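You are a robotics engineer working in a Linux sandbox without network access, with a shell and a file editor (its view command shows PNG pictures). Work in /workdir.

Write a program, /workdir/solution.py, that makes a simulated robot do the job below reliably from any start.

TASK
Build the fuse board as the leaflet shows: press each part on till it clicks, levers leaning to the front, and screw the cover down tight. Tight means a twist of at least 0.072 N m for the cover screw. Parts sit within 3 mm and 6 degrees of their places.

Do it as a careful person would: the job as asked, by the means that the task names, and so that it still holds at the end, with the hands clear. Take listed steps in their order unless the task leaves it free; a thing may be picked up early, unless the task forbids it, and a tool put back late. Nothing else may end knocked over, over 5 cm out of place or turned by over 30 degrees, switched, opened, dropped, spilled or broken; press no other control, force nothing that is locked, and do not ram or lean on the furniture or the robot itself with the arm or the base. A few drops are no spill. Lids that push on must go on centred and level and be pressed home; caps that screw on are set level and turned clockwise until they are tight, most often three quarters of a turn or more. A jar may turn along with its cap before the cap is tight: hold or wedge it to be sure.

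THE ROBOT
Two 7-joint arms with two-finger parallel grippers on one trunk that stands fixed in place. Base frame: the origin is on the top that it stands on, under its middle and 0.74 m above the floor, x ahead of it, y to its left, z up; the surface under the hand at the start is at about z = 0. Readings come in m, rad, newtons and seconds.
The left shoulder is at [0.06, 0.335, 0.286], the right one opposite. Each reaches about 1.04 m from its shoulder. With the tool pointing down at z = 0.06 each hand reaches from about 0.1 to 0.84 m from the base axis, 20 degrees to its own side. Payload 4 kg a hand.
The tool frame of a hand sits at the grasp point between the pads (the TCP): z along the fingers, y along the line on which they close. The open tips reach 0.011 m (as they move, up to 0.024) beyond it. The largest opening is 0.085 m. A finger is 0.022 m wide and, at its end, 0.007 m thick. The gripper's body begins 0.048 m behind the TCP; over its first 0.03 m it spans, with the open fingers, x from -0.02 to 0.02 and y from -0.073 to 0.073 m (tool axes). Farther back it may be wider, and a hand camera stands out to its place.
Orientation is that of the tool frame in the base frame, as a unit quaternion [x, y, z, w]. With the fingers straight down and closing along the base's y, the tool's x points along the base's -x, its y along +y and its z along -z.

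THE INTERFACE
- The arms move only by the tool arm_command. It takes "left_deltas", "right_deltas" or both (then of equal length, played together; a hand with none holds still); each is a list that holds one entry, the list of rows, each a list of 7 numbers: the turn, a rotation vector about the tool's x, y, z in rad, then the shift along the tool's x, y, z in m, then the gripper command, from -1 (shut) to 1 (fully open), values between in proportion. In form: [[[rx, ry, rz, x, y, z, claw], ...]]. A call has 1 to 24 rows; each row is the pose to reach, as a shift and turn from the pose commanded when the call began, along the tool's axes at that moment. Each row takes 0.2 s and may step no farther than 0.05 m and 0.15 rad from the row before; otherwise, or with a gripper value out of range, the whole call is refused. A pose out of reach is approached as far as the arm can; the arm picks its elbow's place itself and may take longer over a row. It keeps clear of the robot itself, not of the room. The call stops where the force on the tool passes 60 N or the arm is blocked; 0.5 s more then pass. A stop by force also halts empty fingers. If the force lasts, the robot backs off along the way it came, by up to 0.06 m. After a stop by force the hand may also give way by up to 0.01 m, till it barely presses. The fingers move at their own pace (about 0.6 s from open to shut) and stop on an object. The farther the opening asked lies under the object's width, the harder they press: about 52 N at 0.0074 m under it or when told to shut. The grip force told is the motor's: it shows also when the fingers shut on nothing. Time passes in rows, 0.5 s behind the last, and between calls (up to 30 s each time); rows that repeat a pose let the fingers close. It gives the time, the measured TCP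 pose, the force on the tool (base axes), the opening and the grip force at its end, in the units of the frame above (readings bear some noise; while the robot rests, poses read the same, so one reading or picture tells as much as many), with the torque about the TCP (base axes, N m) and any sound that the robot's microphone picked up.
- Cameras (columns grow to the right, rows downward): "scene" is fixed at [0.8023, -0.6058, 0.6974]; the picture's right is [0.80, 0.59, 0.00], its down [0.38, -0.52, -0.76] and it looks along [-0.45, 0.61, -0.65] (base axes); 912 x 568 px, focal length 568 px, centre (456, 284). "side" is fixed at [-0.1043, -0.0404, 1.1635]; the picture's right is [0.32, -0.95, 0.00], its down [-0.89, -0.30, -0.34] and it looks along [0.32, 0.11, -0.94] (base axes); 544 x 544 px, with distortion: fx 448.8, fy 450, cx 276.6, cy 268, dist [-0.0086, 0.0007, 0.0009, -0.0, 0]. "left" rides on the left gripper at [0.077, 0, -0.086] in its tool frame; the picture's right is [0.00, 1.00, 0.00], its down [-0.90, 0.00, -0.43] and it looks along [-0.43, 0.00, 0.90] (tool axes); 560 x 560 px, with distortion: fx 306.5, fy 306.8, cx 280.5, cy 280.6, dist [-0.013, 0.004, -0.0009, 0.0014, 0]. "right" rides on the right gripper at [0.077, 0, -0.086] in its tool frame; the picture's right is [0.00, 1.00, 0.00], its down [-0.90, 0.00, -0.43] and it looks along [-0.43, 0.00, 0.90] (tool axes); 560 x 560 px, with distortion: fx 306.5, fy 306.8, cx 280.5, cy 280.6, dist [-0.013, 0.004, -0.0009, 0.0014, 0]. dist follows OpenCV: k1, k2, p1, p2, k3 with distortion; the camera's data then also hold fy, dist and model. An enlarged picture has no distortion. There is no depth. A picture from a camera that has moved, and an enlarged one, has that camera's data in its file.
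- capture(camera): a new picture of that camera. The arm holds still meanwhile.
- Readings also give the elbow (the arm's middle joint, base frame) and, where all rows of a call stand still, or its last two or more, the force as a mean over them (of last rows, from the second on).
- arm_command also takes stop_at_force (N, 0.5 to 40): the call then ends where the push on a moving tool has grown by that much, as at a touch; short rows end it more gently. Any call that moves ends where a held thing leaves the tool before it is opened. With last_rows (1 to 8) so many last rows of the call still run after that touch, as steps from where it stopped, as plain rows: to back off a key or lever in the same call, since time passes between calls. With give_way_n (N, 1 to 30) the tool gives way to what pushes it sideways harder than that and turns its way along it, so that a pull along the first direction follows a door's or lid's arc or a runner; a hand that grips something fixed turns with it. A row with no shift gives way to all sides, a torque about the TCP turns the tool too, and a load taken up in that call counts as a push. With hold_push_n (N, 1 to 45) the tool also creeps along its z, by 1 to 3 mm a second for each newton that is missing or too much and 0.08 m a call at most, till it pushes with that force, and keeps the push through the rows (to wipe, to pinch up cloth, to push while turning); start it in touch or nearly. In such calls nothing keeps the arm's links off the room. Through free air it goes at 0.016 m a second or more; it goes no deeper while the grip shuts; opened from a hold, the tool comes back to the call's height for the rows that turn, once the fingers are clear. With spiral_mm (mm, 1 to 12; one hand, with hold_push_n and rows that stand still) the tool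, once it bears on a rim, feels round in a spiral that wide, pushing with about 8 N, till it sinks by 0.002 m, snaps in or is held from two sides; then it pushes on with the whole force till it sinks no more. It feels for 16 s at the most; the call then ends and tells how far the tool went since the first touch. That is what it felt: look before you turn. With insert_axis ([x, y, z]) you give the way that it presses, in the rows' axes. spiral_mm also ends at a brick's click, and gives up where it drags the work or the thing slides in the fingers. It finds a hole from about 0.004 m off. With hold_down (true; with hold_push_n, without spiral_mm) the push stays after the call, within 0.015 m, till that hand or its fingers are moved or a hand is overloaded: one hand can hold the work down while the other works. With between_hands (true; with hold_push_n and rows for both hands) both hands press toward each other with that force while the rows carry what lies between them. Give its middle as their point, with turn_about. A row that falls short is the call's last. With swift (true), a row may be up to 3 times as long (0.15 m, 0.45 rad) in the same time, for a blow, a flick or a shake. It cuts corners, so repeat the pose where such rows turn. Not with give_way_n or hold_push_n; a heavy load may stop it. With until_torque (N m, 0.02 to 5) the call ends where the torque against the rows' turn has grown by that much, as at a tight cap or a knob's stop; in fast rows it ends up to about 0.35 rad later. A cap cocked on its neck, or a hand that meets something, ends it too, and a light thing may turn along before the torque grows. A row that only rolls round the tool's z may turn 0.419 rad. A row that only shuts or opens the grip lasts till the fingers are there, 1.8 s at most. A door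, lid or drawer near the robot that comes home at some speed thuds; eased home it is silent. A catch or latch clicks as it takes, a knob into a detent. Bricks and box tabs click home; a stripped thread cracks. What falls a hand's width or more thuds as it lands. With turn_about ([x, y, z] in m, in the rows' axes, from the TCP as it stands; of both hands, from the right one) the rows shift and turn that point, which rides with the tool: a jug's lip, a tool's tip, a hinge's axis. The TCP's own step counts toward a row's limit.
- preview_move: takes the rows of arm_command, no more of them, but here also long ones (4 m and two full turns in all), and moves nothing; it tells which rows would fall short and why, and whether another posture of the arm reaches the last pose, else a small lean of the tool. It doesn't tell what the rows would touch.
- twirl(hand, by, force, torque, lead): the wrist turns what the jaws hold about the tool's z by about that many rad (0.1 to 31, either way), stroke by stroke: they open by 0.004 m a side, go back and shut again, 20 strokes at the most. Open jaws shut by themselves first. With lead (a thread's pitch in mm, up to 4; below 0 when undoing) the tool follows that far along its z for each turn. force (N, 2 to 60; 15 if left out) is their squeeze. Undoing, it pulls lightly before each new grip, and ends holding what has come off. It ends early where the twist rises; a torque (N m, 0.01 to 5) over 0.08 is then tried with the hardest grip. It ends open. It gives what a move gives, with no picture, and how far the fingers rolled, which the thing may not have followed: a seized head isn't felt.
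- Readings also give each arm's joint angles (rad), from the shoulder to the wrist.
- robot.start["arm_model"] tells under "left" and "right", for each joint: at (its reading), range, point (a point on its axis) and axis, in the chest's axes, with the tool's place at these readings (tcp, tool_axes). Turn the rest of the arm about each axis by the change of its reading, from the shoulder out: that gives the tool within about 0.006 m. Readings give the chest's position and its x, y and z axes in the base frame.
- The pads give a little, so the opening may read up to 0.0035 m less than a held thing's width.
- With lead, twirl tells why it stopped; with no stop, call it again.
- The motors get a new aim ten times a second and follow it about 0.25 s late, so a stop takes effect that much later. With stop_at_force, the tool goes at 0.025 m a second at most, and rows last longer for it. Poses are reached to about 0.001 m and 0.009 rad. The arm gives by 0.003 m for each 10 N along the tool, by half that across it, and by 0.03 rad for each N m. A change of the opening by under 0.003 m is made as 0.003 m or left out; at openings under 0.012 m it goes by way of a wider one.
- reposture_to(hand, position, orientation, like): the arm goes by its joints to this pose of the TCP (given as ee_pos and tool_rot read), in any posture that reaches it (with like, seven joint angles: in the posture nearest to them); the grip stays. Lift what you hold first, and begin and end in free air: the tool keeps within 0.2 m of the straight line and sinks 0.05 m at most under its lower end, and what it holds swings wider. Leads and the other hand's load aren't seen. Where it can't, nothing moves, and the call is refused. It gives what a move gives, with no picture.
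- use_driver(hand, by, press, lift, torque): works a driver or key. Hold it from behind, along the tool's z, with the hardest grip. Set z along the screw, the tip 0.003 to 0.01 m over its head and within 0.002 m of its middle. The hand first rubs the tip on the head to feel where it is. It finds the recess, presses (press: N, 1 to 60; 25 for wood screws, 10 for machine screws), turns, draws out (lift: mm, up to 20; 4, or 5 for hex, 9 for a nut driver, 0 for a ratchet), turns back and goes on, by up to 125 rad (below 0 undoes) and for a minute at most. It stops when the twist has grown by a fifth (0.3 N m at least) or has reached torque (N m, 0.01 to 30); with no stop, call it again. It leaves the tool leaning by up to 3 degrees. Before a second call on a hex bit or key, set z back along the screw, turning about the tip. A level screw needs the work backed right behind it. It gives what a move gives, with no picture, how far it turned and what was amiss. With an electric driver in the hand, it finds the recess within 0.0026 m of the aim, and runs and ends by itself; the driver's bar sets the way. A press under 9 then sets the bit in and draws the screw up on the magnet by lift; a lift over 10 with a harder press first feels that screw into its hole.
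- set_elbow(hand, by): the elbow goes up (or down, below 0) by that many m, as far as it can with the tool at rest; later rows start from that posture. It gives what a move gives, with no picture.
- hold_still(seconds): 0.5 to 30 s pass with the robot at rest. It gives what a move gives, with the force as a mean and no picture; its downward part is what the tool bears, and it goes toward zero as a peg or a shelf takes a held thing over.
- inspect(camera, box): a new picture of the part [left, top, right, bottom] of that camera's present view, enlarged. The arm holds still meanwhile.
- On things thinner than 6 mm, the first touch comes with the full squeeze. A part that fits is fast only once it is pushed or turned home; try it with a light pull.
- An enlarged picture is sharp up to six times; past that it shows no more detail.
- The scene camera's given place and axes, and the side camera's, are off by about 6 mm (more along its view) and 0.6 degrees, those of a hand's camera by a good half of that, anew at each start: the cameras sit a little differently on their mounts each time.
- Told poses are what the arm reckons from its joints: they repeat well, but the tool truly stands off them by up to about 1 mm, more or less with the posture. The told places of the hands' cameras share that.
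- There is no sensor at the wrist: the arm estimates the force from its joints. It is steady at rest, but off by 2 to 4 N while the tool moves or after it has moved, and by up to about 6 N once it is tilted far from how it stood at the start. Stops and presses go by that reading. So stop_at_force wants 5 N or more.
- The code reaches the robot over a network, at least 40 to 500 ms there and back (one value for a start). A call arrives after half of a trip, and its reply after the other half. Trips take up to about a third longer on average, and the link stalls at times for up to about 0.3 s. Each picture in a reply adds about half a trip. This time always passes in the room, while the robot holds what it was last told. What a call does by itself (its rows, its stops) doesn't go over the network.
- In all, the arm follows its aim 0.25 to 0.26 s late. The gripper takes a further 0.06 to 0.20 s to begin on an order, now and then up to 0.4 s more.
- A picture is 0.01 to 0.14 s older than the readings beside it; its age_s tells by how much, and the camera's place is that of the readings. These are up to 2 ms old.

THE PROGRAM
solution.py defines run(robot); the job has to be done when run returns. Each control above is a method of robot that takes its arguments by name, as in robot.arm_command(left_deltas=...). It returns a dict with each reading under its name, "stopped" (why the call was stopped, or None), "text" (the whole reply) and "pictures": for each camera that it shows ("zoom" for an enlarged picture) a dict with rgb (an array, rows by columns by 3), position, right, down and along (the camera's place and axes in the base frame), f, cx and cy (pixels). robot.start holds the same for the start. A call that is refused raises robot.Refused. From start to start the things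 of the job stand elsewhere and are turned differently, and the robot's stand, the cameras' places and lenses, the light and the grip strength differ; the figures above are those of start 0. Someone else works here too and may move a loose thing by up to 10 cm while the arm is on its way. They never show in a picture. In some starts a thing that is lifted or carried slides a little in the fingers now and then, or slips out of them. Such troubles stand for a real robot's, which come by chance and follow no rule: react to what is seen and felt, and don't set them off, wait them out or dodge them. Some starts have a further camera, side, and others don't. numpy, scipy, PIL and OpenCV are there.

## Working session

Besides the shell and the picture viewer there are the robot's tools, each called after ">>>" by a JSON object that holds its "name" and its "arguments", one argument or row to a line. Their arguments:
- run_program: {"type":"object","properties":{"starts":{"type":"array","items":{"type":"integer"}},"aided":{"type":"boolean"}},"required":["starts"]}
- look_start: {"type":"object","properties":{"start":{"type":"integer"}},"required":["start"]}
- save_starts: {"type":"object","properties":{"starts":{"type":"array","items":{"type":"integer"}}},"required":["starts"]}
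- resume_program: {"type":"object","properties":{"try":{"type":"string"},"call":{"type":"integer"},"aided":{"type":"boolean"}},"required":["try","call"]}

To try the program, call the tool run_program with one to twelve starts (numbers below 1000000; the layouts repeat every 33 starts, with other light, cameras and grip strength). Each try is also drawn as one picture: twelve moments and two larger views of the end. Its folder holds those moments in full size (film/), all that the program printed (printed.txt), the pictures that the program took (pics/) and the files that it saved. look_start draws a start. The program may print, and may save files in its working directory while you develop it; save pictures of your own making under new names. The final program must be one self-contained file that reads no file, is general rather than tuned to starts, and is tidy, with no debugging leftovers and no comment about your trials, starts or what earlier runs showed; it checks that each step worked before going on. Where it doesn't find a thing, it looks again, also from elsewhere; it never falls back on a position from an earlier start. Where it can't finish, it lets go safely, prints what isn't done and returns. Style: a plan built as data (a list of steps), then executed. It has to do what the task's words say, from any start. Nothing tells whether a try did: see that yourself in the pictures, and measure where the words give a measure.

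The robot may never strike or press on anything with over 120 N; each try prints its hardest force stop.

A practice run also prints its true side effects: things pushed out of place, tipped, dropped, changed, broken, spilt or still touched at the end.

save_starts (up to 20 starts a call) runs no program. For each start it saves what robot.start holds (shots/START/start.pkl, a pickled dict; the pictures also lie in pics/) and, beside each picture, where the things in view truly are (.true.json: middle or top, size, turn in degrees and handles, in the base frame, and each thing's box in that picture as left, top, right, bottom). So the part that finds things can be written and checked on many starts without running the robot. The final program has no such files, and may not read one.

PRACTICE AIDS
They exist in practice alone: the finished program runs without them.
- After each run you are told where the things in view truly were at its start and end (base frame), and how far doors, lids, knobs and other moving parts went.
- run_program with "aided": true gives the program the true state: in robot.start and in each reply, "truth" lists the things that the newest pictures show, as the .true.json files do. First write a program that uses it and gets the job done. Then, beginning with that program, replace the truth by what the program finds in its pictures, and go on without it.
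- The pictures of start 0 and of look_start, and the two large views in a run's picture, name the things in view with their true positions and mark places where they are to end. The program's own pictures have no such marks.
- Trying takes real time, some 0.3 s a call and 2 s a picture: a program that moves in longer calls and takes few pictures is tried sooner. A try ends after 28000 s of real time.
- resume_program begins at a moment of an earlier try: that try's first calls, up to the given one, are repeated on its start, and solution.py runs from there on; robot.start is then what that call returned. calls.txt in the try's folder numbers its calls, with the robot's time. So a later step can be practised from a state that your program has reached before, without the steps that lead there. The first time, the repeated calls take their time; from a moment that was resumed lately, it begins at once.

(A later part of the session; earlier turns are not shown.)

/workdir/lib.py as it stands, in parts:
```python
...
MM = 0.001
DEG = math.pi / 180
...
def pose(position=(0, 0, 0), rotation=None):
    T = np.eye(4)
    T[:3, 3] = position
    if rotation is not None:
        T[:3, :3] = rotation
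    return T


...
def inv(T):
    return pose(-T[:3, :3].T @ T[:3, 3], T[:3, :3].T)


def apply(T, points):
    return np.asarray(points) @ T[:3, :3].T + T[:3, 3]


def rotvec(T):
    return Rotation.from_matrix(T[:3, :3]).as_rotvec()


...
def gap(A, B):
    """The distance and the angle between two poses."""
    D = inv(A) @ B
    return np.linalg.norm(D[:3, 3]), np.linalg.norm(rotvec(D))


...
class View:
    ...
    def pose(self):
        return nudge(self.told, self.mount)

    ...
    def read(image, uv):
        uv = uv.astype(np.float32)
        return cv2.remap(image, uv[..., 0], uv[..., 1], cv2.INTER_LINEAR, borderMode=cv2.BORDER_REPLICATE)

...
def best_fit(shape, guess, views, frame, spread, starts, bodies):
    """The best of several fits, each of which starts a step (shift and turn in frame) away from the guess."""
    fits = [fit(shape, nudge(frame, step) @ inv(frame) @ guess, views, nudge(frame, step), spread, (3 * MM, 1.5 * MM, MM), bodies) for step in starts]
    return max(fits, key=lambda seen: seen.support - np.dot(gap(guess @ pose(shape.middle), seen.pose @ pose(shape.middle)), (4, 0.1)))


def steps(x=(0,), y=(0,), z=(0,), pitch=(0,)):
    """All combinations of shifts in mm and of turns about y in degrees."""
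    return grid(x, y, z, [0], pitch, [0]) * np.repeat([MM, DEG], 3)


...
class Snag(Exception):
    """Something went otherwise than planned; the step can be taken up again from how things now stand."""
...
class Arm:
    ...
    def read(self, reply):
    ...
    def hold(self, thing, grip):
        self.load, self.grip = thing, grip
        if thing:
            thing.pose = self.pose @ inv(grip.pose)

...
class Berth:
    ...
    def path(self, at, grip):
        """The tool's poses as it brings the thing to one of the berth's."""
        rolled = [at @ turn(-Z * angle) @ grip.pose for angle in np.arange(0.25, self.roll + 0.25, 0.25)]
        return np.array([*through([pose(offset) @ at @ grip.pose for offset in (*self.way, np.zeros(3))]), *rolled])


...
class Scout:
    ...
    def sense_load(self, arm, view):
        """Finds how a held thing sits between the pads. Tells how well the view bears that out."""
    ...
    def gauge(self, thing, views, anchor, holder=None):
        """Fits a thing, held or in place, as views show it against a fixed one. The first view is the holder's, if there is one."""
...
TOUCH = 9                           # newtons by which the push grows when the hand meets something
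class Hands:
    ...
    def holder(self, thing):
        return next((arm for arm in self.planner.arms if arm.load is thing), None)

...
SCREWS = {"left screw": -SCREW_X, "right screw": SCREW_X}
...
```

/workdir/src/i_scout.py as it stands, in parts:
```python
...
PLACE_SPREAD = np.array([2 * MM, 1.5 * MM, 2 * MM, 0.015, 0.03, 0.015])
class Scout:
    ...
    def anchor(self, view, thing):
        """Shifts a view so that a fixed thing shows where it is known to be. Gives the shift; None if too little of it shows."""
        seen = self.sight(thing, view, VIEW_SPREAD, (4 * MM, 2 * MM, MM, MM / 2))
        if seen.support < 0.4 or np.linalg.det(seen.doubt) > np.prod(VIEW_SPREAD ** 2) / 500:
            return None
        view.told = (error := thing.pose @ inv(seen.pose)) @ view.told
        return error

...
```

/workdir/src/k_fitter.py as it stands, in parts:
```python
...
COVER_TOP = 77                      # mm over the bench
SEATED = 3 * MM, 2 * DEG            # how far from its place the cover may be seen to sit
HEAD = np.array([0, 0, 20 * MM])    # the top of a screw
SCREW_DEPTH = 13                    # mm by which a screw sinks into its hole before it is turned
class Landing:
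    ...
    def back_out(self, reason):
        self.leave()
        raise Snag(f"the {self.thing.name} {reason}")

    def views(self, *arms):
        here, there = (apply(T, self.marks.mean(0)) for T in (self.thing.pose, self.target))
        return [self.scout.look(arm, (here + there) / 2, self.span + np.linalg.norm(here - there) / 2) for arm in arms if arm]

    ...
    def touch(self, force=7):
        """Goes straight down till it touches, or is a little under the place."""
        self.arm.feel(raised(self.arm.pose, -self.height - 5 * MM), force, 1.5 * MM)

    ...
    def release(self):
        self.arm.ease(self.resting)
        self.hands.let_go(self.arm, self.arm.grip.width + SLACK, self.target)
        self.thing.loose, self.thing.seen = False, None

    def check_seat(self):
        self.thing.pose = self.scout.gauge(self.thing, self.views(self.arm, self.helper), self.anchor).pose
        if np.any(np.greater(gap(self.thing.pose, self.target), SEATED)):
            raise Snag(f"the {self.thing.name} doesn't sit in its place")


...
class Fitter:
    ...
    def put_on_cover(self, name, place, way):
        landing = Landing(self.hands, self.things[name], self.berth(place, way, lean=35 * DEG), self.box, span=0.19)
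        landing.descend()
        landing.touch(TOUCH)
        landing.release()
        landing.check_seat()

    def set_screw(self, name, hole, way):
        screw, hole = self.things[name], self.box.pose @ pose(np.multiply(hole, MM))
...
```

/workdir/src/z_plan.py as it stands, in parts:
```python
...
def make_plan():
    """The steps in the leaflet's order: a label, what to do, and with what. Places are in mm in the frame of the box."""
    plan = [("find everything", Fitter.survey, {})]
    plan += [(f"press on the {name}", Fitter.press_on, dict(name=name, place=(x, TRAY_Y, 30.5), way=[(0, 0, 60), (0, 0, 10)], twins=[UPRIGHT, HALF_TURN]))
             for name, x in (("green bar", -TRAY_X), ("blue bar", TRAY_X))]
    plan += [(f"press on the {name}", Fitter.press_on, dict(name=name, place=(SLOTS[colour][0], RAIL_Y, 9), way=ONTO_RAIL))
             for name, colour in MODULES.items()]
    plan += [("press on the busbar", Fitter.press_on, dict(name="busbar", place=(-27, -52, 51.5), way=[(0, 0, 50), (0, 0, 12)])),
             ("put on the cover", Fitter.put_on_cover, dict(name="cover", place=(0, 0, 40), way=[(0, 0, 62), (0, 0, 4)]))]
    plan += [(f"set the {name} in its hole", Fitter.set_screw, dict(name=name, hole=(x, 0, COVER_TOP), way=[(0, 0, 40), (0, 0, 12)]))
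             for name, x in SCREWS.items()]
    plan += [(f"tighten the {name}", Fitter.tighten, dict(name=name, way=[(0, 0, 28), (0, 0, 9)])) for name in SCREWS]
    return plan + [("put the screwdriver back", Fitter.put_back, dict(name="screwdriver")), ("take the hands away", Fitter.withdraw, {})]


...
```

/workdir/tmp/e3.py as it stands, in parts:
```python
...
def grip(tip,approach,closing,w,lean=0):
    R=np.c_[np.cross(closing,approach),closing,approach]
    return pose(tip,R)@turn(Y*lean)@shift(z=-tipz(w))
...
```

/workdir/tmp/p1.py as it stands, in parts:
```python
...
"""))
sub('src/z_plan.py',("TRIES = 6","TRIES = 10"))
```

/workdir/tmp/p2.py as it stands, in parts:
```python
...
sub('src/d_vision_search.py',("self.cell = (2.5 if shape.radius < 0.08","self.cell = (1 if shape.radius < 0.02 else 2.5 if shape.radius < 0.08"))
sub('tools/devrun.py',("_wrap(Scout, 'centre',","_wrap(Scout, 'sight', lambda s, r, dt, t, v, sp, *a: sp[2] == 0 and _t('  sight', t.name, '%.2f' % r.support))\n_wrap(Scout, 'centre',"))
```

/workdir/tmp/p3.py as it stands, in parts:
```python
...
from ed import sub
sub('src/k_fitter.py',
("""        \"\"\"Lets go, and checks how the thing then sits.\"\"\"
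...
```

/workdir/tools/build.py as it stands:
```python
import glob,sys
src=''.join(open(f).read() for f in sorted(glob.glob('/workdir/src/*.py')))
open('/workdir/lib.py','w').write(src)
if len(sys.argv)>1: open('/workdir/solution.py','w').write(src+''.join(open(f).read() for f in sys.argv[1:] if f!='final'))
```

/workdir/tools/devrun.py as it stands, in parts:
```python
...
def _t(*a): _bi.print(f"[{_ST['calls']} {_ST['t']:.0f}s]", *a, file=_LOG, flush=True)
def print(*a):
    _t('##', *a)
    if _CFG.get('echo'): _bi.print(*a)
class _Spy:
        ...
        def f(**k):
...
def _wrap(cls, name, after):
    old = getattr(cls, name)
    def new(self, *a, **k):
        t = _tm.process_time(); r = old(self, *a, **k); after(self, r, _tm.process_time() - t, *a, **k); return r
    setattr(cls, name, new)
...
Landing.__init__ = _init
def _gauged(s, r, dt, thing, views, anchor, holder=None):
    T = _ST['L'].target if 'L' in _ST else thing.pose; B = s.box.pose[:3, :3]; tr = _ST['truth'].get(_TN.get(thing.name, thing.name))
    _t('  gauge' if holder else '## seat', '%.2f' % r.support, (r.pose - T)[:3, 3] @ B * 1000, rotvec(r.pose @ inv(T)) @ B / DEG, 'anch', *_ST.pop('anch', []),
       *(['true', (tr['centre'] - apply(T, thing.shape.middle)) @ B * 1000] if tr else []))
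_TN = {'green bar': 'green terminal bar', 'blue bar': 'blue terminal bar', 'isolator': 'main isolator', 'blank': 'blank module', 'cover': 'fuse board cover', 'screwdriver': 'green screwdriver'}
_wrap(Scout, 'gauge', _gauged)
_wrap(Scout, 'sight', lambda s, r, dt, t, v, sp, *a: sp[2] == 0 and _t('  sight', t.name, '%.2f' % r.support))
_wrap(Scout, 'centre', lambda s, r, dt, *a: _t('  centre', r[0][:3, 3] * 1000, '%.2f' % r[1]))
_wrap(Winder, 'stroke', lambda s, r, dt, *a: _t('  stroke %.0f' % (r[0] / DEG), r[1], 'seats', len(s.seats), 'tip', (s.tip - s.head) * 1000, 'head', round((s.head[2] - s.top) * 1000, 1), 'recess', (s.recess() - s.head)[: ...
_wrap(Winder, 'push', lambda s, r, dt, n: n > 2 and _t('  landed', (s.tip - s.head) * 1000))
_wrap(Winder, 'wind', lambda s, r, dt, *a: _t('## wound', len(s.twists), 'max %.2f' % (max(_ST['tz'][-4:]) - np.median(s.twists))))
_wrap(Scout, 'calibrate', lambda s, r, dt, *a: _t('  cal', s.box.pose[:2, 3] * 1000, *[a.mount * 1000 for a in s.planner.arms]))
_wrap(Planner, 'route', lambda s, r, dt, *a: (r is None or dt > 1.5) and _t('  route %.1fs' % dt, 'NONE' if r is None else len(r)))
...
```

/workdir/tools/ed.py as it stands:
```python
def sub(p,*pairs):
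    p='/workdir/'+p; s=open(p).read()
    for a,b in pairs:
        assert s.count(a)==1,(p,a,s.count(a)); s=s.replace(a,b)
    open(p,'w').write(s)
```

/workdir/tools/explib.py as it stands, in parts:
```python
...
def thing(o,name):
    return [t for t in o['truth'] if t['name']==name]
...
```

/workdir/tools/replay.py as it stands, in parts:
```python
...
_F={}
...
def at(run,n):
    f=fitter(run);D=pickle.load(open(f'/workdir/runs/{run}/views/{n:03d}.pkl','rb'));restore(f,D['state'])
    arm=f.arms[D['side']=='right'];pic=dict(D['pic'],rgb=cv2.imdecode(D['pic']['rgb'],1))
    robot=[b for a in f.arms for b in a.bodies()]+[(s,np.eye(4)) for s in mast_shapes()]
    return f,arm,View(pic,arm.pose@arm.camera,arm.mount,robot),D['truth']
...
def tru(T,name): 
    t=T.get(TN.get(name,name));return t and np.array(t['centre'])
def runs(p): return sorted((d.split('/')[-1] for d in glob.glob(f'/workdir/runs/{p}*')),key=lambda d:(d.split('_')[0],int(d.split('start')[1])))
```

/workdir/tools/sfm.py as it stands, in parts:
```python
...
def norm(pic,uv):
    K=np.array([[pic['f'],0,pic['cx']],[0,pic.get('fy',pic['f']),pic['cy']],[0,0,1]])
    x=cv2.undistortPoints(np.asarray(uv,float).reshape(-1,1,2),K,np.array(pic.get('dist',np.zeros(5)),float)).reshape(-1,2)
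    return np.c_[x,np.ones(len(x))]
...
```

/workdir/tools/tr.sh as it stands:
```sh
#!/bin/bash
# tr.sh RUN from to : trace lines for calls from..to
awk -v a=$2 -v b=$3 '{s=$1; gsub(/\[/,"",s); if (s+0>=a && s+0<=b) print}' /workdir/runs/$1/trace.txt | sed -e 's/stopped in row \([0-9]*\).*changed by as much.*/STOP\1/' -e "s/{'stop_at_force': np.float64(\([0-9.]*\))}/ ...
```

```bash
cd /workdir && W=170 tools/tr.sh 047_start17 895 936 | grep -v "look \|mv [0-9]* " | head -60;  W=170 tools/tr.sh 047_start17 975 1000 | grep -v "look \|mv [0-9]* " | head; for r in runs/04[67]_*; do echo $r $(grep -h "in hand.*screwdriver" $r/trace.txt | sed 's/.*support //; s/  */ /g' | cut -d']' -f1 | awk '{printf "%s] | ", $0}' | cut -c1-260); done
```

```text
[896 1841s] in hand 0.3s screwdriver support 0.72 [1.8 0.7 -2.9] [0. -0.7 0.4]
[903 1856s] in hand 0.3s screwdriver support 0.63 [1.6 0.7 -1.9] [0. 0.3 0.3]
[914 1879s] in hand 0.3s screwdriver support 0.64 [-4.6 0.4 6.8] [0.1 2.6 -0.1]
[916 1882s] in hand 0.3s screwdriver support 0.60 [-4. 0.5 5.8] [0.1 2. -0.2]
[918 1888s] helper ('left', array([0.3, 0.6, -0.7]))
[919 1888s] in hand 0.3s screwdriver support 0.64 [-5.3 0.7 9.2] [0.2 2.4 -0.5]
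[921 1888s] gauge 0.76 [1.3 -2.9 27.2] [-1.7 -0.5 0.2] anch [0.4 -0.5 -0.1] [-0.3 -0.6 -0.2] true [1.3 -1.4 19.7]
[928 1898s] in hand 0.3s screwdriver support 0.61 [-6.8 0.9 12.6] [0.3 3.4 0. ]
[930 1898s] gauge 0.70 [-1.8 1.4 12.9] [1.1 0.9 -0.1] anch [-0.3 -0.4 -0.1] [-0. -0.5 -0.2] true [0.3 -1.4 1.7]
[934 1903s] in hand 0.3s screwdriver support 0.59 [-6.9 0.9 12.8] [0.4 3.1 -0.1]
[936 1903s] gauge 0.66 [0.4 -0.9 10.2] [-0.5 -0.4 -0.2] anch [-0.1 -0.7 -0.1] [-0.1 -0.6 -0.1] true [0.3 -0.4 0.7]
[975 1966s] in hand 4.3s screwdriver support 0.55 [-3.3 1.2 5.4] [0.4 0.8 -0. ]
[977 1966s] gauge 0.80 [0.7 -0.4 3.5] [-1.5 -0.5 0.1] anch [-0.5 -0.3 -0.1] [0.1 0.3 -0.1] true [0.3 -1.4 1.8]
[979 1973s] in hand 0.3s screwdriver support 0.63 [-0.4 1.3 0.3] [0.7 -1.2 0. ]
[981 1973s] gauge 0.80 [0.1 -0.1 7.6] [-0.4 -0.3 -0.2] anch [-0.6 -0.3 -0.1] [0.5 0.3 0.2] true [0.3 -3.4 6.8]
[985 1985s] landed [0.6 -0.7 -0.8]
[994 2000s] stroke 270 False seats 5 tip [-0.2 -0.2 -2.4] head 7.0 recess [-0.2 -0.2]
runs/046_start11
runs/046_start12
runs/046_start22 0.69 [0.5 0.4 1.4] | 0.53 [ 0.6 -0.1 0.4] | 0.68 [-0.3 -0. 0.5] | 0.69 [-0.2 -0. 0.4] | 0.64 [-0.2 -0. 0.1] | 0.67 [ 0.4 -0.1 -1.4] | 0.69 [ 0.4 -0.3 -1.7] | 0.68 [ 0.3 -0.4 -1.3] | 0.64 [ 0.3 -0.3 -1.5] | 0.63 [-0.3 -0.2 0.6] | 0.63 [ 0.3 -0.3 -1.5] | 0.72 [-
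runs/046_start3 0.71 [-0.2 0.3 0.4] | 0.65 [-3.1 0.2 3. ] | 0.74 [-0. 0.5 -0.1] | 0.76 [-1. 0.6 2.4] | 0.73 [-0.1 0.5 0.3] | 0.76 [-1.1 0.6 2.7] | 0.74 [-0.9 0.5 2.2] | 0.69 [-0.9 0.5 2.3] | 0.68 [-0.9 0.5 2.4] | 0.71 [-0.9 0.5 2.3] | 0.65 [-1. 0.4 2.9] | 0.63 [ 0.1 -0.1 -0.9
runs/046_start5 0.77 [ 0.2 0.4 -1.1] | 0.65 [ 0.2 0.1 -0.8] | 0.65 [-5.1 0.2 7. ] | 0.67 [-2.6 0.9 1.9] | 0.62 [-2.6 0.8 1.2] | 0.70 [-2.7 0.9 2.3] | 0.70 [-2.6 0.9 2.1] | 0.67 [-2.5 0.8 1.8] | 0.69 [-2.7 0.7 3.1] | 0.69 [-0.4 -0.2 -0.5] | 0.69 [-0.5 -0.2 -0.4] |
runs/046_start7 0.73 [-1.1 0.8 0.9] | 0.72 [ 0.4 0.6 -0.9] | 0.61 [-0.7 -0.2 0.9] | 0.63 [-0.8 -0.2 0.8] | 0.60 [-0.6 -0.3 0.4] | 0.62 [-0.6 -0.2 0.7] | 0.66 [-1.4 -0.5 1.9] | 0.67 [-1.1 -0.5 0.6] | 0.68 [-1. -0.5 0.3] | 0.64 [-1.3 -0.6 1.5] | 0.65 [-1.2 -0.5 0.8] | 0.68 [-2.
runs/046_start8
runs/046_start9
runs/047_start11 0.73 [ 0.2 0.3 -0.2] | 0.71 [ 0.1 0.3 -0.1] | 0.72 [-0.7 0.7 0.5] | 0.73 [-0.7 0.6 0.4] | 0.70 [-0.4 0.6 0. ] | 0.75 [-0.6 0.6 0.3] | 0.70 [-0.4 0.6 -0.1] | 0.68 [-0.9 0.5 1. ] | 0.66 [-0.9 0.5 1. ] | 0.67 [-0.9 0.5 1. ] | 0.67 [-0.8 0.5 0.9] | 0.67 [-1. 0.5 1
runs/047_start12 0.75 [-0.7 0. 0.8] | 0.74 [-0.6 -0.1 0.6] | 0.71 [ 0. 0.3 -1.6] | 0.71 [ 0. 0.3 -1.7] | 0.70 [-0.4 0.4 -0.1] | 0.70 [-0.4 0.3 -0.1] | 0.73 [-0.8 0.5 1. ] | 0.68 [-0.7 0.3 0.9] | 0.68 [-1. 0.3 1.4] | 0.69 [-0.6 0.3 0.6] | 0.70 [-0.7 0.3 0.8] | 0.75 [ 0. 0.2 -0.
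runs/047_start15 0.71 [-0.9 0.1 -0.5] | 0.69 [-0.9 0. -0.9] | 0.75 [-1.4 0.5 0.9] | 0.74 [-1.5 0.5 1.2] | 0.73 [-1.6 0.4 0.9] | 0.73 [-1.1 0.4 -0.1] | 0.74 [-1.9 0.5 3.1] | 0.71 [-1.4 0.1 1.1] | 0.71 [-1.4 0.2 1. ] | 0.70 [-1.3 0.1 0.8] | 0.71 [-1.1 0.1 0.6] | 0.70 [-1.3 0.2 0
runs/047_start17 0.72 [ 1.8 0.7 -2.9] | 0.63 [ 1.6 0.7 -1.9] | 0.64 [-4.6 0.4 6.8] | 0.60 [-4. 0.5 5.8] | 0.64 [-5.3 0.7 9.2] | 0.61 [-6.8 0.9 12.6] | 0.59 [-6.9 0.9 12.8] | 0.61 [-7.2 0.9 13.3] | 0.61 [-5.5 1.5 10.6] | 0.60 [-5.4 1.5 10.2] | 0.55 [-3.3 1.2 5.4] | 0.63 [-0.4 1
runs/047_start18
runs/047_start19 0.69 [ 0.7 -0.1 1. ] | 0.71 [ 0.7 -0.1 1. ] | 0.69 [ 0.2 0.5 -1. ] | 0.70 [ 0. 0.5 -1.1] | 0.70 [ 0.1 0.5 -1. ] | 0.67 [ 0.4 0.5 -1.3] | 0.68 [ 0.1 0.5 -1. ] | 0.67 [-0.2 0.4 -0.2] | 0.68 [-0.2 0.4 -0.2] | 0.64 [-0.2 0.5 -0.3] | 0.73 [-0.3 0.5 0.6] | 0.66 [-0.
runs/047_start20 0.71 [ 0.4 0.9 -2.1] | 0.67 [-1. 0.7 0.2] | 0.74 [-0.1 -0. -1.8] | 0.75 [ 0.1 -0. -1.7] | 0.73 [-0.3 0. -1.7] | 0.71 [-0.6 0.1 0.1] | 0.67 [-0.9 0.1 0.9] | 0.67 [-0.6 -0. 0.4] | 0.71 [ 0. -0.2 -1.6] | 0.69 [-0.5 -0. 0.7] | 0.71 [-0.2 -0.1 -1.1] | 0.70 [-0.4 -0
runs/047_start21 0.70 [-0.2 -0. -0.1] | 0.65 [ 0. -0.1 -0.2] | 0.73 [-0.9 0.5 1.1] | 0.70 [-0.9 0.4 1.1] | 0.69 [-1. 0.5 1.4] | 0.65 [-0.5 0.3 -0.3] | 0.75 [-0.5 0.4 -0.2] | 0.75 [-0.6 0.3 -0.1] | 0.67 [-1.2 0.4 1.8] | 0.71 [-0.7 0.3 0.7] | 0.68 [ 0.7 0.1 -1.1] | 0.64 [-0.1 -0
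runs/047_start23 0.78 [-0.2 -0.4 0.5] | 0.72 [-0.2 -0.2 0.7] | 0.68 [0.1 0.7 0.4] | 0.68 [0.1 0.7 0.5] | 0.64 [0.6 0.7 0.2] | 0.64 [0.1 0.7 0.5] | 0.63 [0.1 0.6 0.6] | 0.70 [-1.1 0.7 6.8] | 0.71 [-1.2 0.7 6.9] | 0.66 [-1. 0.7 6.5] | 0.64 [-0.8 0.6 6. ] | 0.66 [-0.5 0.6 5.6] |
```

```bash
cd /workdir && grep -n "def driver_shape" -A14 src/c_shapes.py; grep -n "def box_shape" -A22 src/c_shapes.py; grep -n "def cover_shape" -A14 src/c_shapes.py
```

```text
93:def driver_shape():
94-    """The screwdriver, from its tip up along z."""
95-    handle = [rod("green", 0, 0, (8.5, 12.9, 12.9), (102, 105.5, 127), 20), rod("dark", 0, 0, (12.9, 16.2, 16.7), (127, 146, 188), 20),
96-              rod("green", 0, 0, (16.7, 16.1, 13, 7), (188, 197.5, 202.5, 204.5), 20)]
97-    return Shape([rod("hole", 0, 0, (0.6, 2.9, 2.9), (0, 3, 13.5), 8), rod("steel", 0, 0, 3, (13.5, 103), 12),
98-                  *((colour, points * (0.95, 1, 1)) for colour, points in handle)])
99-
100-
101-def leaflet_shape():
102-    """The leaning card with its lower edge on the x axis."""
103-    return Shape([prism("paper", both(210), [(0, 0), (1, 0), (153, 265), (154, 265)])])
104-
105-
106-def leaflet_bulk():
107-    """The card together with the stand behind it."""
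14:def box_shape():
15-    """The open box: x to the right, y to the back, the origin on the bench between the two screw posts."""
16-    solids = [block("grey", both(140), both(95), (0, 5)), block("", both(105), both(17.4, RAIL_Y), (14, 15))]
17-    for k, tray in ((-1, "green"), (1, "blue")):
18-        x = k * TRAY_X
19-        solids += [block("", both(140), (k * 95, k * 92), (0, 46.3)), block("", (k * 140, k * 137), both(95), (0, 46.3)),
20-                   hull("dark", block("", (k * 100, k * 107), both(17.4, RAIL_Y), (5, 29)),
21-                        block("", (k * 101.3, k * 107), both(17.4, RAIL_Y), (5, 31))),
22-                   block("dark", both(47.7, x), both(11.7, TRAY_Y), (0, 30.5)),
23-                   block("", both(7, k * SCREW_X), both(7), (0, 56)),
24-                   rod("brass", k * SCREW_X, 0, 7, (56, 74), 12), rod("", k * SCREW_X, 0, 3.3, (60, 74.05), 8)]
25-        for j in (-1, 1):
26-            solids += [block(tray, both(47.7, x), (TRAY_Y + j * 11.7, TRAY_Y + j * 9), (30.5, 36.3)),
27-                       block(tray, (x + j * 47.7, x + j * 45), both(11.7, TRAY_Y), (30.5, 36.3)),
28-                       hull("", block("", (k * 140, k * 128), (j * 95, j * 83), (0, 70.5)),
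29-                            block("", (k * 137, k * 131), (j * 92, j * 86), (0, 74)))]
30-    solids += [block("dark", both(4.8, x), both(5.8, -62), (0, 51.5)) for x in (-67, 13)]
31-    solids += [block(colour, both(width * PITCH / 2 - 0.7, x), (33, 51), (0, 5.1)) for colour, (x, width) in SLOTS.items()]
32-    solids += [block("line", both(0.5, (i - 5.5) * PITCH), (-85, 33), (0, 5.05)) for i in range(12)]
33-    return Shape(solids)
34-
35-
36-def module_shape(colour):
66:def cover_shape():
67-    solids = [block("", both(99.4), (-74, -40), (35, 37.1)),
68-              ("yellow", np.array([(x, y, z) for x, y in ((-17.7, 42), (17.7, 42), (0, 73)) for z in (35, 37.1)]) * MM)]
69-    for k in (-1, 1):
70-        solids += [block("white", both(144.5), (k * 99.5, RAIL_Y + k * 26), (34, 37)),
71-                   block("white", (k * 144.5, k * 102.5), both(99.5), (34, 37)),
72-                   block("white", (k * 144.5, k * 141.5), both(99.5), (0, 37)),
73-                   block("white", both(144.5), (k * 99.5, k * 96.5), (0, 37)),
74-                   block("", both(103.6), (RAIL_Y + k * 24.9, RAIL_Y + k * 27.8), (37, 50)),
75-                   block("", (k * 103.6, k * 101.3), both(27.8, RAIL_Y), (37, 50)),
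76-                   rod("hole", k * SCREW_X, 0, 3.4, (35, 37.05), 12)]
77-    return Shape(solids)
78-
79-
80-def screw_shape():
```

```bash
cd /workdir && cat > tmp/d16.py <<'E'
import sys; sys.path.insert(0,'/workdir/tools')
from replay import *
import re
for run in sys.argv[1:]:
    L=open(f'/workdir/runs/{run}/trace.txt').read().split('\n'); grip=None; side=None; out=[]; V=[]
    for i,l in enumerate(L):
        if ' in hand ' in l and 'screwdriver' in l and ' look ' in L[i-1]:
            n=int(L[i-1].split()[-1]); f,a,v,T=at(run,n); t=a.load
            if side==(a.side,a.grip.width): a.grip=grip
            side=(a.side,a.grip.width); a.hold(t,a.grip)
            s=f.scout.sense_load(a,v); grip=a.grip
            out.append('%s%.1f'%(a.side[0],np.linalg.norm(t.middle-tru(T,t.name))*1000))
        if '  gauge' in l and side and ' look ' in L[i-2]:
            n=int(L[i-1].split()[-1]); f,a2,v2,T=at(run,n); f,a,v,_=at(run,n-1); t=a.load
            a.hold(t,grip); sc=min((f.things[k] for k in SCREWS),key=lambda s:np.linalg.norm(s.middle-t.pose[:3,3]))
            s=f.scout.gauge(t,[v,v2],sc,a); grip=a.grip
            out.append('G(%.1f)'%((apply(s.pose,t.shape.middle)-tru(T,t.name))[2]*1000))
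    print(run,*out)
E
python tmp/d16.py 047_start17 046_start5 046_start3 047_start23 047_start15 046_start22
```

```text
047_start17 l3.2 l2.6 r4.4 r4.3 r4.6 G(-1.8) r4.7 G(0.6) r4.1 G(-0.0) r4.0 G(-0.0) r4.1 r4.9 G(-0.9) r4.7 G(-0.5) r4.2 G(0.1) r3.7 r3.7 G(2.4) r4.7 G(1.2) r4.2 G(-0.0) r4.5 G(2.7) r4.3 l4.0 l4.3
046_start5 l5.1 l5.9 r4.4 r5.2 G(-1.1) r3.0 G(-0.1) r5.0 r5.1 G(1.0) r4.8 G(2.7) r5.5 l3.4 l3.1
046_start3 r3.7 r3.4 l3.9 l4.1 G(1.1) l3.2 G(1.9) l4.3 G(2.3) l4.3 G(2.2) l4.1 l4.0 G(1.3) l4.7 G(2.1) l4.9 r4.1 r3.8
047_start23 r4.4 r4.3 l4.4 l4.4 G(-0.5) l4.2 G(-0.9) l4.1 G(-0.8) l4.7 G(1.4) l5.6 l5.5 G(2.0) l4.0 G(2.5) l3.8 G(2.7) l3.5 G(1.6) l4.2 r4.5 r27.2 r27.6 r26.9
047_start15 r3.4 r3.7 l4.7 l4.7 G(2.3) l3.5 G(-0.4) l4.8 G(-1.3) l4.3 G(0.1) l3.9 l3.8 G(1.8) l2.6 G(-1.2) l3.0 G(2.1) l2.9 G(-0.1) l3.9 r5.3 r5.0
046_start22 l3.6 l5.0 r4.3 r4.3 G(1.7) r3.8 G(1.3) r4.4 G(1.2) r5.1 r4.4 G(-0.2) r5.5 G(1.5) r4.9 G(1.4) r4.9 G(1.3) r4.1 r4.4 G(0.5) r4.8 G(0.7) r4.4 G(0.1) r4.4 r4.3 G(1.5) r4.4 G(-1.5) r4.2 G(0.8) r3.9 G(1.5) r4.3 r4.4 G(0.8) r4.3 G(0.6) r4.7 G(-0.7) r4.1 G(0.4) r4.1 r4.5 G(-1.2) r4.9 G(-0.7) r4.9 G(-1.0) r4.3 G(0.1) r4.4 r4.4 G(2.0) r4.4 G(1.9) r4.0 l4.8 l4.5
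```

```bash
cd /workdir && W=170 tools/tr.sh 047_start23 1090 1141 | grep -v "look \|mv [0-9]* " | head -30; W=170 tools/tr.sh 047_start23 50 75 | grep -v "look " | head -30
```

```text
[1090 1912s] ## wound 75 max 0.55
[1091 1914s] ## STEP 18 put the screwdriver back
[1097 1928s] in hand 0.3s screwdriver support 0.78 [-0. 0.6 8.9] [0.2 1.9 -2.1]
[1107 1948s] in hand 0.3s screwdriver support 0.72 [0.5 -0.3 4.3] [0. 2.1 -0.2]
[1114 1967s] find 0.1s screwdriver:0.69@[482.5 113.8 11.5]
[1117 1973s] find 0.2s screwdriver:0.67@[483.1 114.2 11.5]
[1121 1984s] approach 0.3s ('right', 26, 0.0, 4)
[1122 1984s] find 0.2s screwdriver:0.49@[482. 113.3 11.5]
[1127 1993s] in hand 0.3s screwdriver support 0.68 [4. -0.2 -4.6] [0. 4.4 -0.9]
[1129 1995s] in hand 0.3s screwdriver support 0.80 [1.6 -0.4 0.1] [-0. -0.9 -1.3]
[1131 1996s] in hand 0.3s screwdriver support 0.81 [1.5 -0.3 0.2] [-0. -0.7 -1.3]
[1139 2008s] find 0.1s screwdriver:0.63@[480.5 114.1 11.5]
[1139 2008s] ## STEP 19 take the hands away
[1141 2014s] ## END
[1141 2014s] ## cpu 207 wall 2376 mem 394
[50 158s] l mv 8 [621.6 447.7 536.8] F [-0.2 -3.9 -0.3] op 85.3 g 0.1 q [-0.1 0.2 0.1 1. -0. 1.3 0. ]
[51 162s] r mv 11 [455.6 -218.7 275.7] F [0.8 -0.3 -0.1] op 45.1 g 0.1 q [-0.6 0.2 -1. 1.9 0.1 0.8 0.8]
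[52 164s] r mv 9 [333.5 -50.8 86.2] F [0.2 -1.5 0.8] op 45.1 g 0.0 q [0.2 0.7 -0.8 2. 0.7 0.8 0.7]
[52 164s] approach 0.3s ('right', 25, 0.0, 0)
[53 164s] find 0.3s green bar:0.77@[318.7 -25.7 8. ]
[54 166s] r mv 1 [334. -48.8 86.9] F [0.2 -1.2 0.3] op 45.1 g 0.1
[55 170s] r mv 16 saf9 [333.7 -49.2 26.2] F [-0.5 -0.2 0.4] op 45.1 g 0.1
[56 172s] r mv 2 [333.7 -49.2 26.4] F [-0.4 -0.3 0.8] op 25.2 g 58.5
[57 173s] r mv 5 [333.3 -49.4 86.6] F [-0.1 -0.8 1.2] op 25.2 g 0.1
[57 173s] ## the green bar is no longer held as it was
[58 174s] l mv 2 [621.8 448. 536.3] F [-0.1 -2.4 -1.4] op 85.3 g 0.1 stopped in row 1 (right hand): the held thing left the tool; the commanded pose is now the measured o
[59 175s] r mv 2 [333.3 -49.5 86.2] F [-0.1 -0.8 1.2] op 0.0 g 47.4
[60 177s] r mv 2 [333.3 -49.5 86.2] F [-0.1 -0.8 1.3] op 85.3 g 0.1
[61 181s] r mv 15 [501.3 -280.6 399. ] F [0.1 0.1 -0.5] op 85.3 g 0.0 q [-0.8 0.1 -0.9 1.6 -0. 1.1 0.7]
[62 183s] r mv 9 [622.7 -447.9 535.4] F [-0.9 -0.2 0.2] op 85.3 g 0.0 q [-0.6 0.3 -0.6 1. 0.3 1.3 -0.2]
[63 186s] l mv 11 [375.3 141.1 333.2] F [-0.9 -1.8 -0.6] op 85.3 g 0.1 q [0.3 -0. -0.3 1.8 0. 1.1 0.2]
[64 188s] l mv 5 [285.5 29.2 260. ] F [-2.3 -0.3 -2. ] op 85.3 g 0.1
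[65 188s] find 0.3s green bar:0.77@[284.4 -83. 8. ]
[66 192s] l mv 11 [324.5 -82.2 175.2] F [0.1 0.3 1.3] op 85.3 g 0.2 q [0.7 0.8 -0.3 1.2 -0.2 1.4 -0.8]
[67 192s] find 0.7s green bar:0.70@[285. -82.4 8. ]
[68 196s] l mv 11 [297.5 -107.3 86.2] F [-0.5 1.1 0.2] op 45.1 g 0.0 q [0.8 0.7 -0.4 1.6 0.3 0.9 -0.2]
[68 196s] approach 0.2s ('left', 25, 0.0, 0)
[69 196s] find 0.3s green bar:0.75@[285.4 -82.2 8. ]
[70 198s] l mv 1 [298.3 -107.5 87.1] F [0.8 0.5 -2.2] op 45.1 g 0.2
[71 202s] l mv 16 saf9 [298.9 -106.8 26.1] F [-0.8 -0.1 -1.3] op 45.1 g 0.1
[72 203s] l mv 2 [298.8 -106.8 26.3] F [-1.2 0.5 -1.1] op 24.8 g 58.0
[73 205s] l mv 5 [298.2 -107.2 86.3] F [0.8 -1.6 -0.7] op 24.8 g 58.6
[74 205s] in hand 0.2s green bar support 0.70 [-1. 0.7 2.1] [0.6 0.8 -0.1]
[75 209s] l mv 11 [475.5 -148.9 221.3] F [-2. -0.1 -1.3] op 24.8 g 58.5 q [0.5 0.6 -0.3 1.6 -0.3 0.5 -0.7]
```

```bash
cd /workdir && python - <<'E'
import sys; sys.path.insert(0,'tools')
from ed import sub
sub('src/k_fitter.py',
('''SEATED = 3 * MM, 2 * DEG            # how far from its place the cover may be seen to sit
''','''SEATED = 4 * MM, 1.5 * DEG          # how far from its place the cover may be seen to sit
'''),
('''        self.thing.pose = self.scout.gauge(self.thing, self.views(self.arm, self.helper), self.anchor).pose
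        if np.any(np.greater(gap(self.thing.pose, self.target), SEATED)):
            raise Snag(f"the {self.thing.name} doesn't sit in its place")
''','''        thing = self.thing
        thing.pose = best_fit(thing.shape, thing.pose, self.views(self.arm, self.helper), pose(thing.middle), PLACE_SPREAD, steps(z=(0, 4, 8)), ()).pose
        if np.any(np.greater(gap(thing.pose, self.target), SEATED)):
            raise Snag(f"the {thing.name} doesn't sit in its place")
'''),
('''        landing.touch(TOUCH)
        landing.release()
''','''        landing.touch(TOUCH)
        if landing.height > 3 * MM:
            landing.back_out(f"met something {landing.height / MM:.0f} mm above its place")
        landing.release()
'''))
sub('src/z_plan.py',('way=[(0, 0, 62), (0, 0, 4)]','way=[(0, 0, 62), (0, 0, 38)]'))
sub('tools/devrun.py',('''_wrap(Scout, 'gauge', _gauged)
''','''_wrap(Scout, 'gauge', _gauged)
def _seated(s, r, dt):
    B = s.scout.box.pose[:3, :3]; tr = _ST['truth'].get('fuse board cover')
    _t('## seat', (s.thing.pose - s.target)[:3, 3] @ B * 1000, rotvec(s.thing.pose @ inv(s.target)) @ B / DEG, *(['true', (tr['centre'] - apply(s.target, s.thing.shape.middle)) @ B * 1000] if tr else []))
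_wrap(Landing, 'check_seat', _seated)
_wrap(Landing, 'touch', lambda s, r, dt, *a: _t('## touched' if s.thing.name == 'cover' else '  touched', '%.1f' % (s.height * 1000)))
'''))
E
cat > tmp/d17.py <<'E'
import sys; sys.path.insert(0,'/workdir/tools')
from replay import *
import re,replay
for run in runs('046')+runs('047'):
    L=open(f'/workdir/runs/{run}/trace.txt').read().split('\n')
    for i,l in enumerate(L):
        if '## seat' in l:
            n=int(L[i-1].split()[-1]); ns=[n-1,n] if ' look ' in L[i-2] else [n]
            V=[at(run,k)[2] for k in ns]; f,a,v,T=at(run,n); t=f.things['cover']
            s=best_fit(t.shape,t.pose,V,pose(t.middle),PLACE_SPREAD,steps(z=(0,4,8)),()); B=f.box.pose[:3,:3]
            print(run,len(V),'%.2f'%s.support,(s.pose-t.pose)[:3,3]@B*1000,rotvec(s.pose@inv(t.pose))@B/DEG,np.array(gap(s.pose,t.pose))/(MM,DEG),l.split('true')[1])
    replay._F.clear()
E
python tmp/d17.py; cat tools/summ.py; grep -n "def gauge" -A12 src/i_scout.py; grep -n "gauge(" src/*.py
```

```text
046_start3 2 0.80 [-0.37  0.44 -0.02] [ 0.13 -0.01  0.24] [0.58 0.27]  [0.4 0.6 0. ]
046_start5 2 0.76 [-0.55  0.65  0.18] [ 0.07 -0.06  0.07] [0.87 0.12]  [-1.2  0.4  0. ]
046_start7 2 0.73 [ 0.32 -0.02 -0.29] [0.22 0.02 0.1 ] [0.43 0.24]  [ 1.  -0.5  0. ]
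046_start22 2 0.76 [-0.51  0.63 -0.46] [-0.11  0.27  0.26] [0.93 0.39]  [-0.9  0.3  0. ]
047_start11 2 0.72 [ 2.34  0.23 -0.98] [-0.06 -0.26 -0.4 ] [2.54 0.48]  [1.2 0.3 0. ]
047_start12 2 0.80 [-0.17  0.62 -1.41] [0.38 0.05 0.3 ] [1.55 0.49]  [-0.2 -0.2  0. ]
047_start15 2 0.79 [ 1.47  1.23 -1.82] [ 0.03  0.02 -0.16] [2.64 0.16]  [ 1.3 -0.   0. ]
047_start17 2 0.80 [ 0.04  1.17 -0.79] [ 0.13 -0.07 -0.14] [1.41 0.21]  [-0.7  0.6  0. ]
047_start18 2 0.68 [ 2.43  1.35 -2.34] [ 0.07 -0.5   0.06] [3.63 0.51]  [1.  0.6 0. ]
047_start19 2 0.64 [-0.98  1.3  -2.76] [ 0.04 -0.17  0.1 ] [3.21 0.2 ]  [-0.1  0.2  0. ]
047_start20 2 0.77 [-0.45  0.79  0.11] [ 0.17 -0.01 -0.45] [0.92 0.48]  [-1.1  0.3  0. ]
047_start21 2 0.80 [ 1.74 -0.22  0.22] [-0.08  0.02  0.29] [1.77 0.3 ]  [1.1 0.4 0. ]
047_start23 2 0.77 [ 1.18  0.62 -1.04] [ 0.3  -0.11  0.01] [1.69 0.32]  [0.6 0.6 0. ]
import sys,glob,re
for d in sorted(glob.glob(f'/workdir/runs/{sys.argv[1]}*'),key=lambda d:(d.split('_')[0],int(d.split('start')[1]))):
    out=[];step=''
    for l in open(d+'/trace.txt'):
        m=re.match(r'\[(\d+) (\d+)s\] ## (.*)',l)
        if not m: continue
        t=m.group(3).strip()
        if t.startswith('STEP'): step=t.split()[1]; continue
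        if t.startswith('clicked True'): continue
        if t.startswith('seat'):
            v=[float(x) for x in re.findall(r'-?\d+\.?\d*',t)]
            if '-v' not in sys.argv and max(map(abs,v[1:7]))<0.9 and v[0]>0.55: continue
            t=re.sub(r' +',' ',re.sub('anch.*?(true|$)',' T',t))
        out.append(f"{step}@{m.group(1)}:{t}" if not t.startswith(('END','cpu')) else t+(f' {m.group(2)}s' if t=='END' else ''))
    print(d.split('/')[-1],' | '.join(out))
240:    def gauge(self, thing, views, anchor, holder=None):
241-        """Fits a thing, held or in place, as views show it against a fixed one. The first view is the holder's, if there is one."""
242-        errors = [self.anchor(view, anchor) for view in views]
243-        own = errors[0] if holder and errors[0] is not None else np.eye(4)
244-        frame = own @ holder.pads if holder else thing.pose @ pose(thing.shape.middle)
245-        seen = best_fit(thing.shape, own @ thing.pose, [view for view, error in zip(views, errors) if error is not None], frame,
246-                        PLACE_SPREAD, [*steps(x=(0, -3, 3)), *steps(z=(-3, 3))], self.planner.bodies(thing))
247-        if own is errors[0]:
248-            holder.hold(thing, replace(holder.grip, pose=inv(seen.pose) @ own @ holder.pose))
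249-        return seen
src/i_scout.py:240:    def gauge(self, thing, views, anchor, holder=None):
src/k_fitter.py:50:        seen = self.scout.gauge(self.thing, own + self.views(self.helper), self.anchor, self.arm)
```

```bash
cd /workdir && python - <<'E'
import sys; sys.path.insert(0,'tools')
from ed import sub
sub('src/k_fitter.py',
('''SEATED = 4 * MM, 1.5 * DEG          # how far from its place the cover may be seen to sit
''','''SEATED = 3.5 * MM                   # how far above its place the cover may be felt or seen to sit
'''),
('''        thing.pose = best_fit(thing.shape, thing.pose, self.views(self.arm, self.helper), pose(thing.middle), PLACE_SPREAD, steps(z=(0, 4, 8)), ()).pose
        if np.any(np.greater(gap(thing.pose, self.target), SEATED)):
            raise Snag(f"the {thing.name} doesn't sit in its place")
''','''        seen = best_fit(thing.shape, thing.pose, self.views(self.arm, self.helper), pose(thing.middle), PLACE_SPREAD, steps(z=(0, 4, 8)), ())
        if (apply(seen.pose, self.marks) - apply(self.target, self.marks))[:, 2].max() > SEATED:
            thing.pose = seen.pose
            raise Snag(f"the {thing.name} doesn't sit in its place")
'''),
('if landing.height > 3 * MM:','if landing.height > SEATED:'),
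('''self.scout.gauge(self.thing, own + self.views(self.helper), self.anchor, self.arm)''','''self.scout.gauge(self.arm, own + self.views(self.helper), self.anchor)'''))
sub('src/i_scout.py',
('''    def gauge(self, thing, views, anchor, holder=None):
        """Fits a thing, held or in place, as views show it against a fixed one. The first view is the holder's, if there is one."""
        errors = [self.anchor(view, anchor) for view in views]
        own = errors[0] if holder and errors[0] is not None else np.eye(4)
        frame = own @ holder.pads if holder else thing.pose @ pose(thing.shape.middle)
        seen = best_fit(thing.shape, own @ thing.pose, [view for view, error in zip(views, errors) if error is not None], frame,
''','''    def gauge(self, holder, views, anchor):
        """Fits a held thing as views show it against a fixed one. The first view is the holder's."""
        thing, errors = holder.load, [self.anchor(view, anchor) for view in views]
        own = np.eye(4) if errors[0] is None else errors[0]
        seen = best_fit(thing.shape, own @ thing.pose, [view for view, error in zip(views, errors) if error is not None], own @ holder.pads,
'''))
sub('tools/devrun.py',('def _gauged(s, r, dt, thing, views, anchor, holder=None):\n','def _gauged(s, r, dt, holder, views, anchor):\n    thing = holder.load\n'),
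('''def _seated(s, r, dt):''','''_wrap(_sys.modules[__name__] if 0 else Landing, 'leave', lambda *a: 0)\ndef _seated(s, r, dt):'''))
sub('tools/devrun.py',('''_wrap(_sys.modules[__name__] if 0 else Landing, 'leave', lambda *a: 0)\n''',''))
E
python - <<'E'
import re,glob,numpy as np
for d in sorted(glob.glob('/workdir/runs/04[67]*')):
    A=[];B=[]
    for l in open(d+'/trace.txt'):
        if '  gauge' in l:
            m=re.findall(r'\[([^\]]*)\]|(None)',l.split('anch')[1].split('true')[0])
            v=[np.array(a.split(),float) if a else np.full(3,np.nan) for a,b in m]
            A.append(v[0]); B+=v[1:]
    if B: print(d[-11:],len(A),'own',np.nanmean(A,0).round(1),np.nanstd(A,0).round(1),'helper',np.nanmean(B,0).round(1),np.nanstd(B,0).round(1), 'none',int(np.isnan(A)[:,0].sum()),int(np.isnan(B)[:,0].sum()))
E
```

```text
046_start12 19 own [-0.1 -0.2  0.2] [0.2 0.3 0.5] helper [0.3 0.1 0.2] [0.7 0.2 0.3] none 0 0
046_start22 61 own [-0.2  0.9  0.3] [0.5 1.2 0.3] helper [-0.5  0.2  0.2] [0.9 1.  0.4] none 3 0
/046_start3 48 own [ 0.   0.1 -0. ] [0.4 0.4 0.3] helper [ 0.  -0.2  0.1] [0.4 0.6 0.3] none 2 0
/046_start5 47 own [0.1 0.3 0.1] [0.3 0.4 0.2] helper [0.2 0.1 0.3] [0.3 0.5 0.2] none 2 0
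/046_start7 50 own [0.2 0.2 0.1] [0.5 0.4 0.2] helper [0.3 0.3 0.3] [0.4 0.3 0.4] none 3 0
/046_start8 20 own [ 0.2 -0.1  0.2] [0.4 0.3 0.2] helper [0.4 0.2 0.4] [0.5 0.5 0.2] none 0 0
/046_start9 54 own [ 0.2  0.1 -0.2] [0.2 0.3 0.2] helper [0.1 0.1 0.6] [0.4 0.3 0.2] none 0 0
047_start11 51 own [ 0.1 -0.2 -0.1] [0.3 0.3 0.2] helper [-0.1  0.1  0.2] [0.4 0.4 0.2] none 3 0
047_start12 43 own [ 0.1 -0.1  0.1] [0.4 0.6 0.3] helper [0.4 0.3 0.3] [0.6 0.4 0.4] none 3 0
047_start15 41 own [-0.1 -0.   0.1] [0.3 0.5 0.2] helper [0.2 0.2 0.4] [0.8 0.4 0.5] none 3 0
047_start17 51 own [-0.1  0.3 -0. ] [0.3 0.6 0.3] helper [-0.  -0.4  0.2] [0.3 0.3 0.3] none 3 0
047_start18 41 own [-0.1  0.1  0.1] [0.2 0.4 0.3] helper [0.2 0.1 0.6] [1.1 0.5 0.4] none 3 0
047_start19 45 own [ 0.2 -0.   0.1] [0.3 0.5 0.2] helper [0.4 0.3 0.3] [0.5 0.5 0.4] none 2 0
047_start20 44 own [-0.  0.  0.] [0.3 0.6 0.3] helper [0.1 0.3 0.2] [0.3 0.5 0.3] none 3 0
047_start21 41 own [-0.   0.1  0.1] [0.3 0.2 0.2] helper [-0.1  0.3  0.2] [0.6 0.7 0.2] none 3 0
047_start23 48 own [ 0.   0.2 -0. ] [0.4 0.5 0.2] helper [0.2 0.3 0.3] [0.5 0.7 0.3] none 3 0
```

```bash
cd /workdir && python tools/build.py tools/devrun.py && python -c "import ast;ast.parse(open('solution.py').read())" && rm -rf runs/03[0-9]_start0 runs/042_*
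```

```text
(no output)
```

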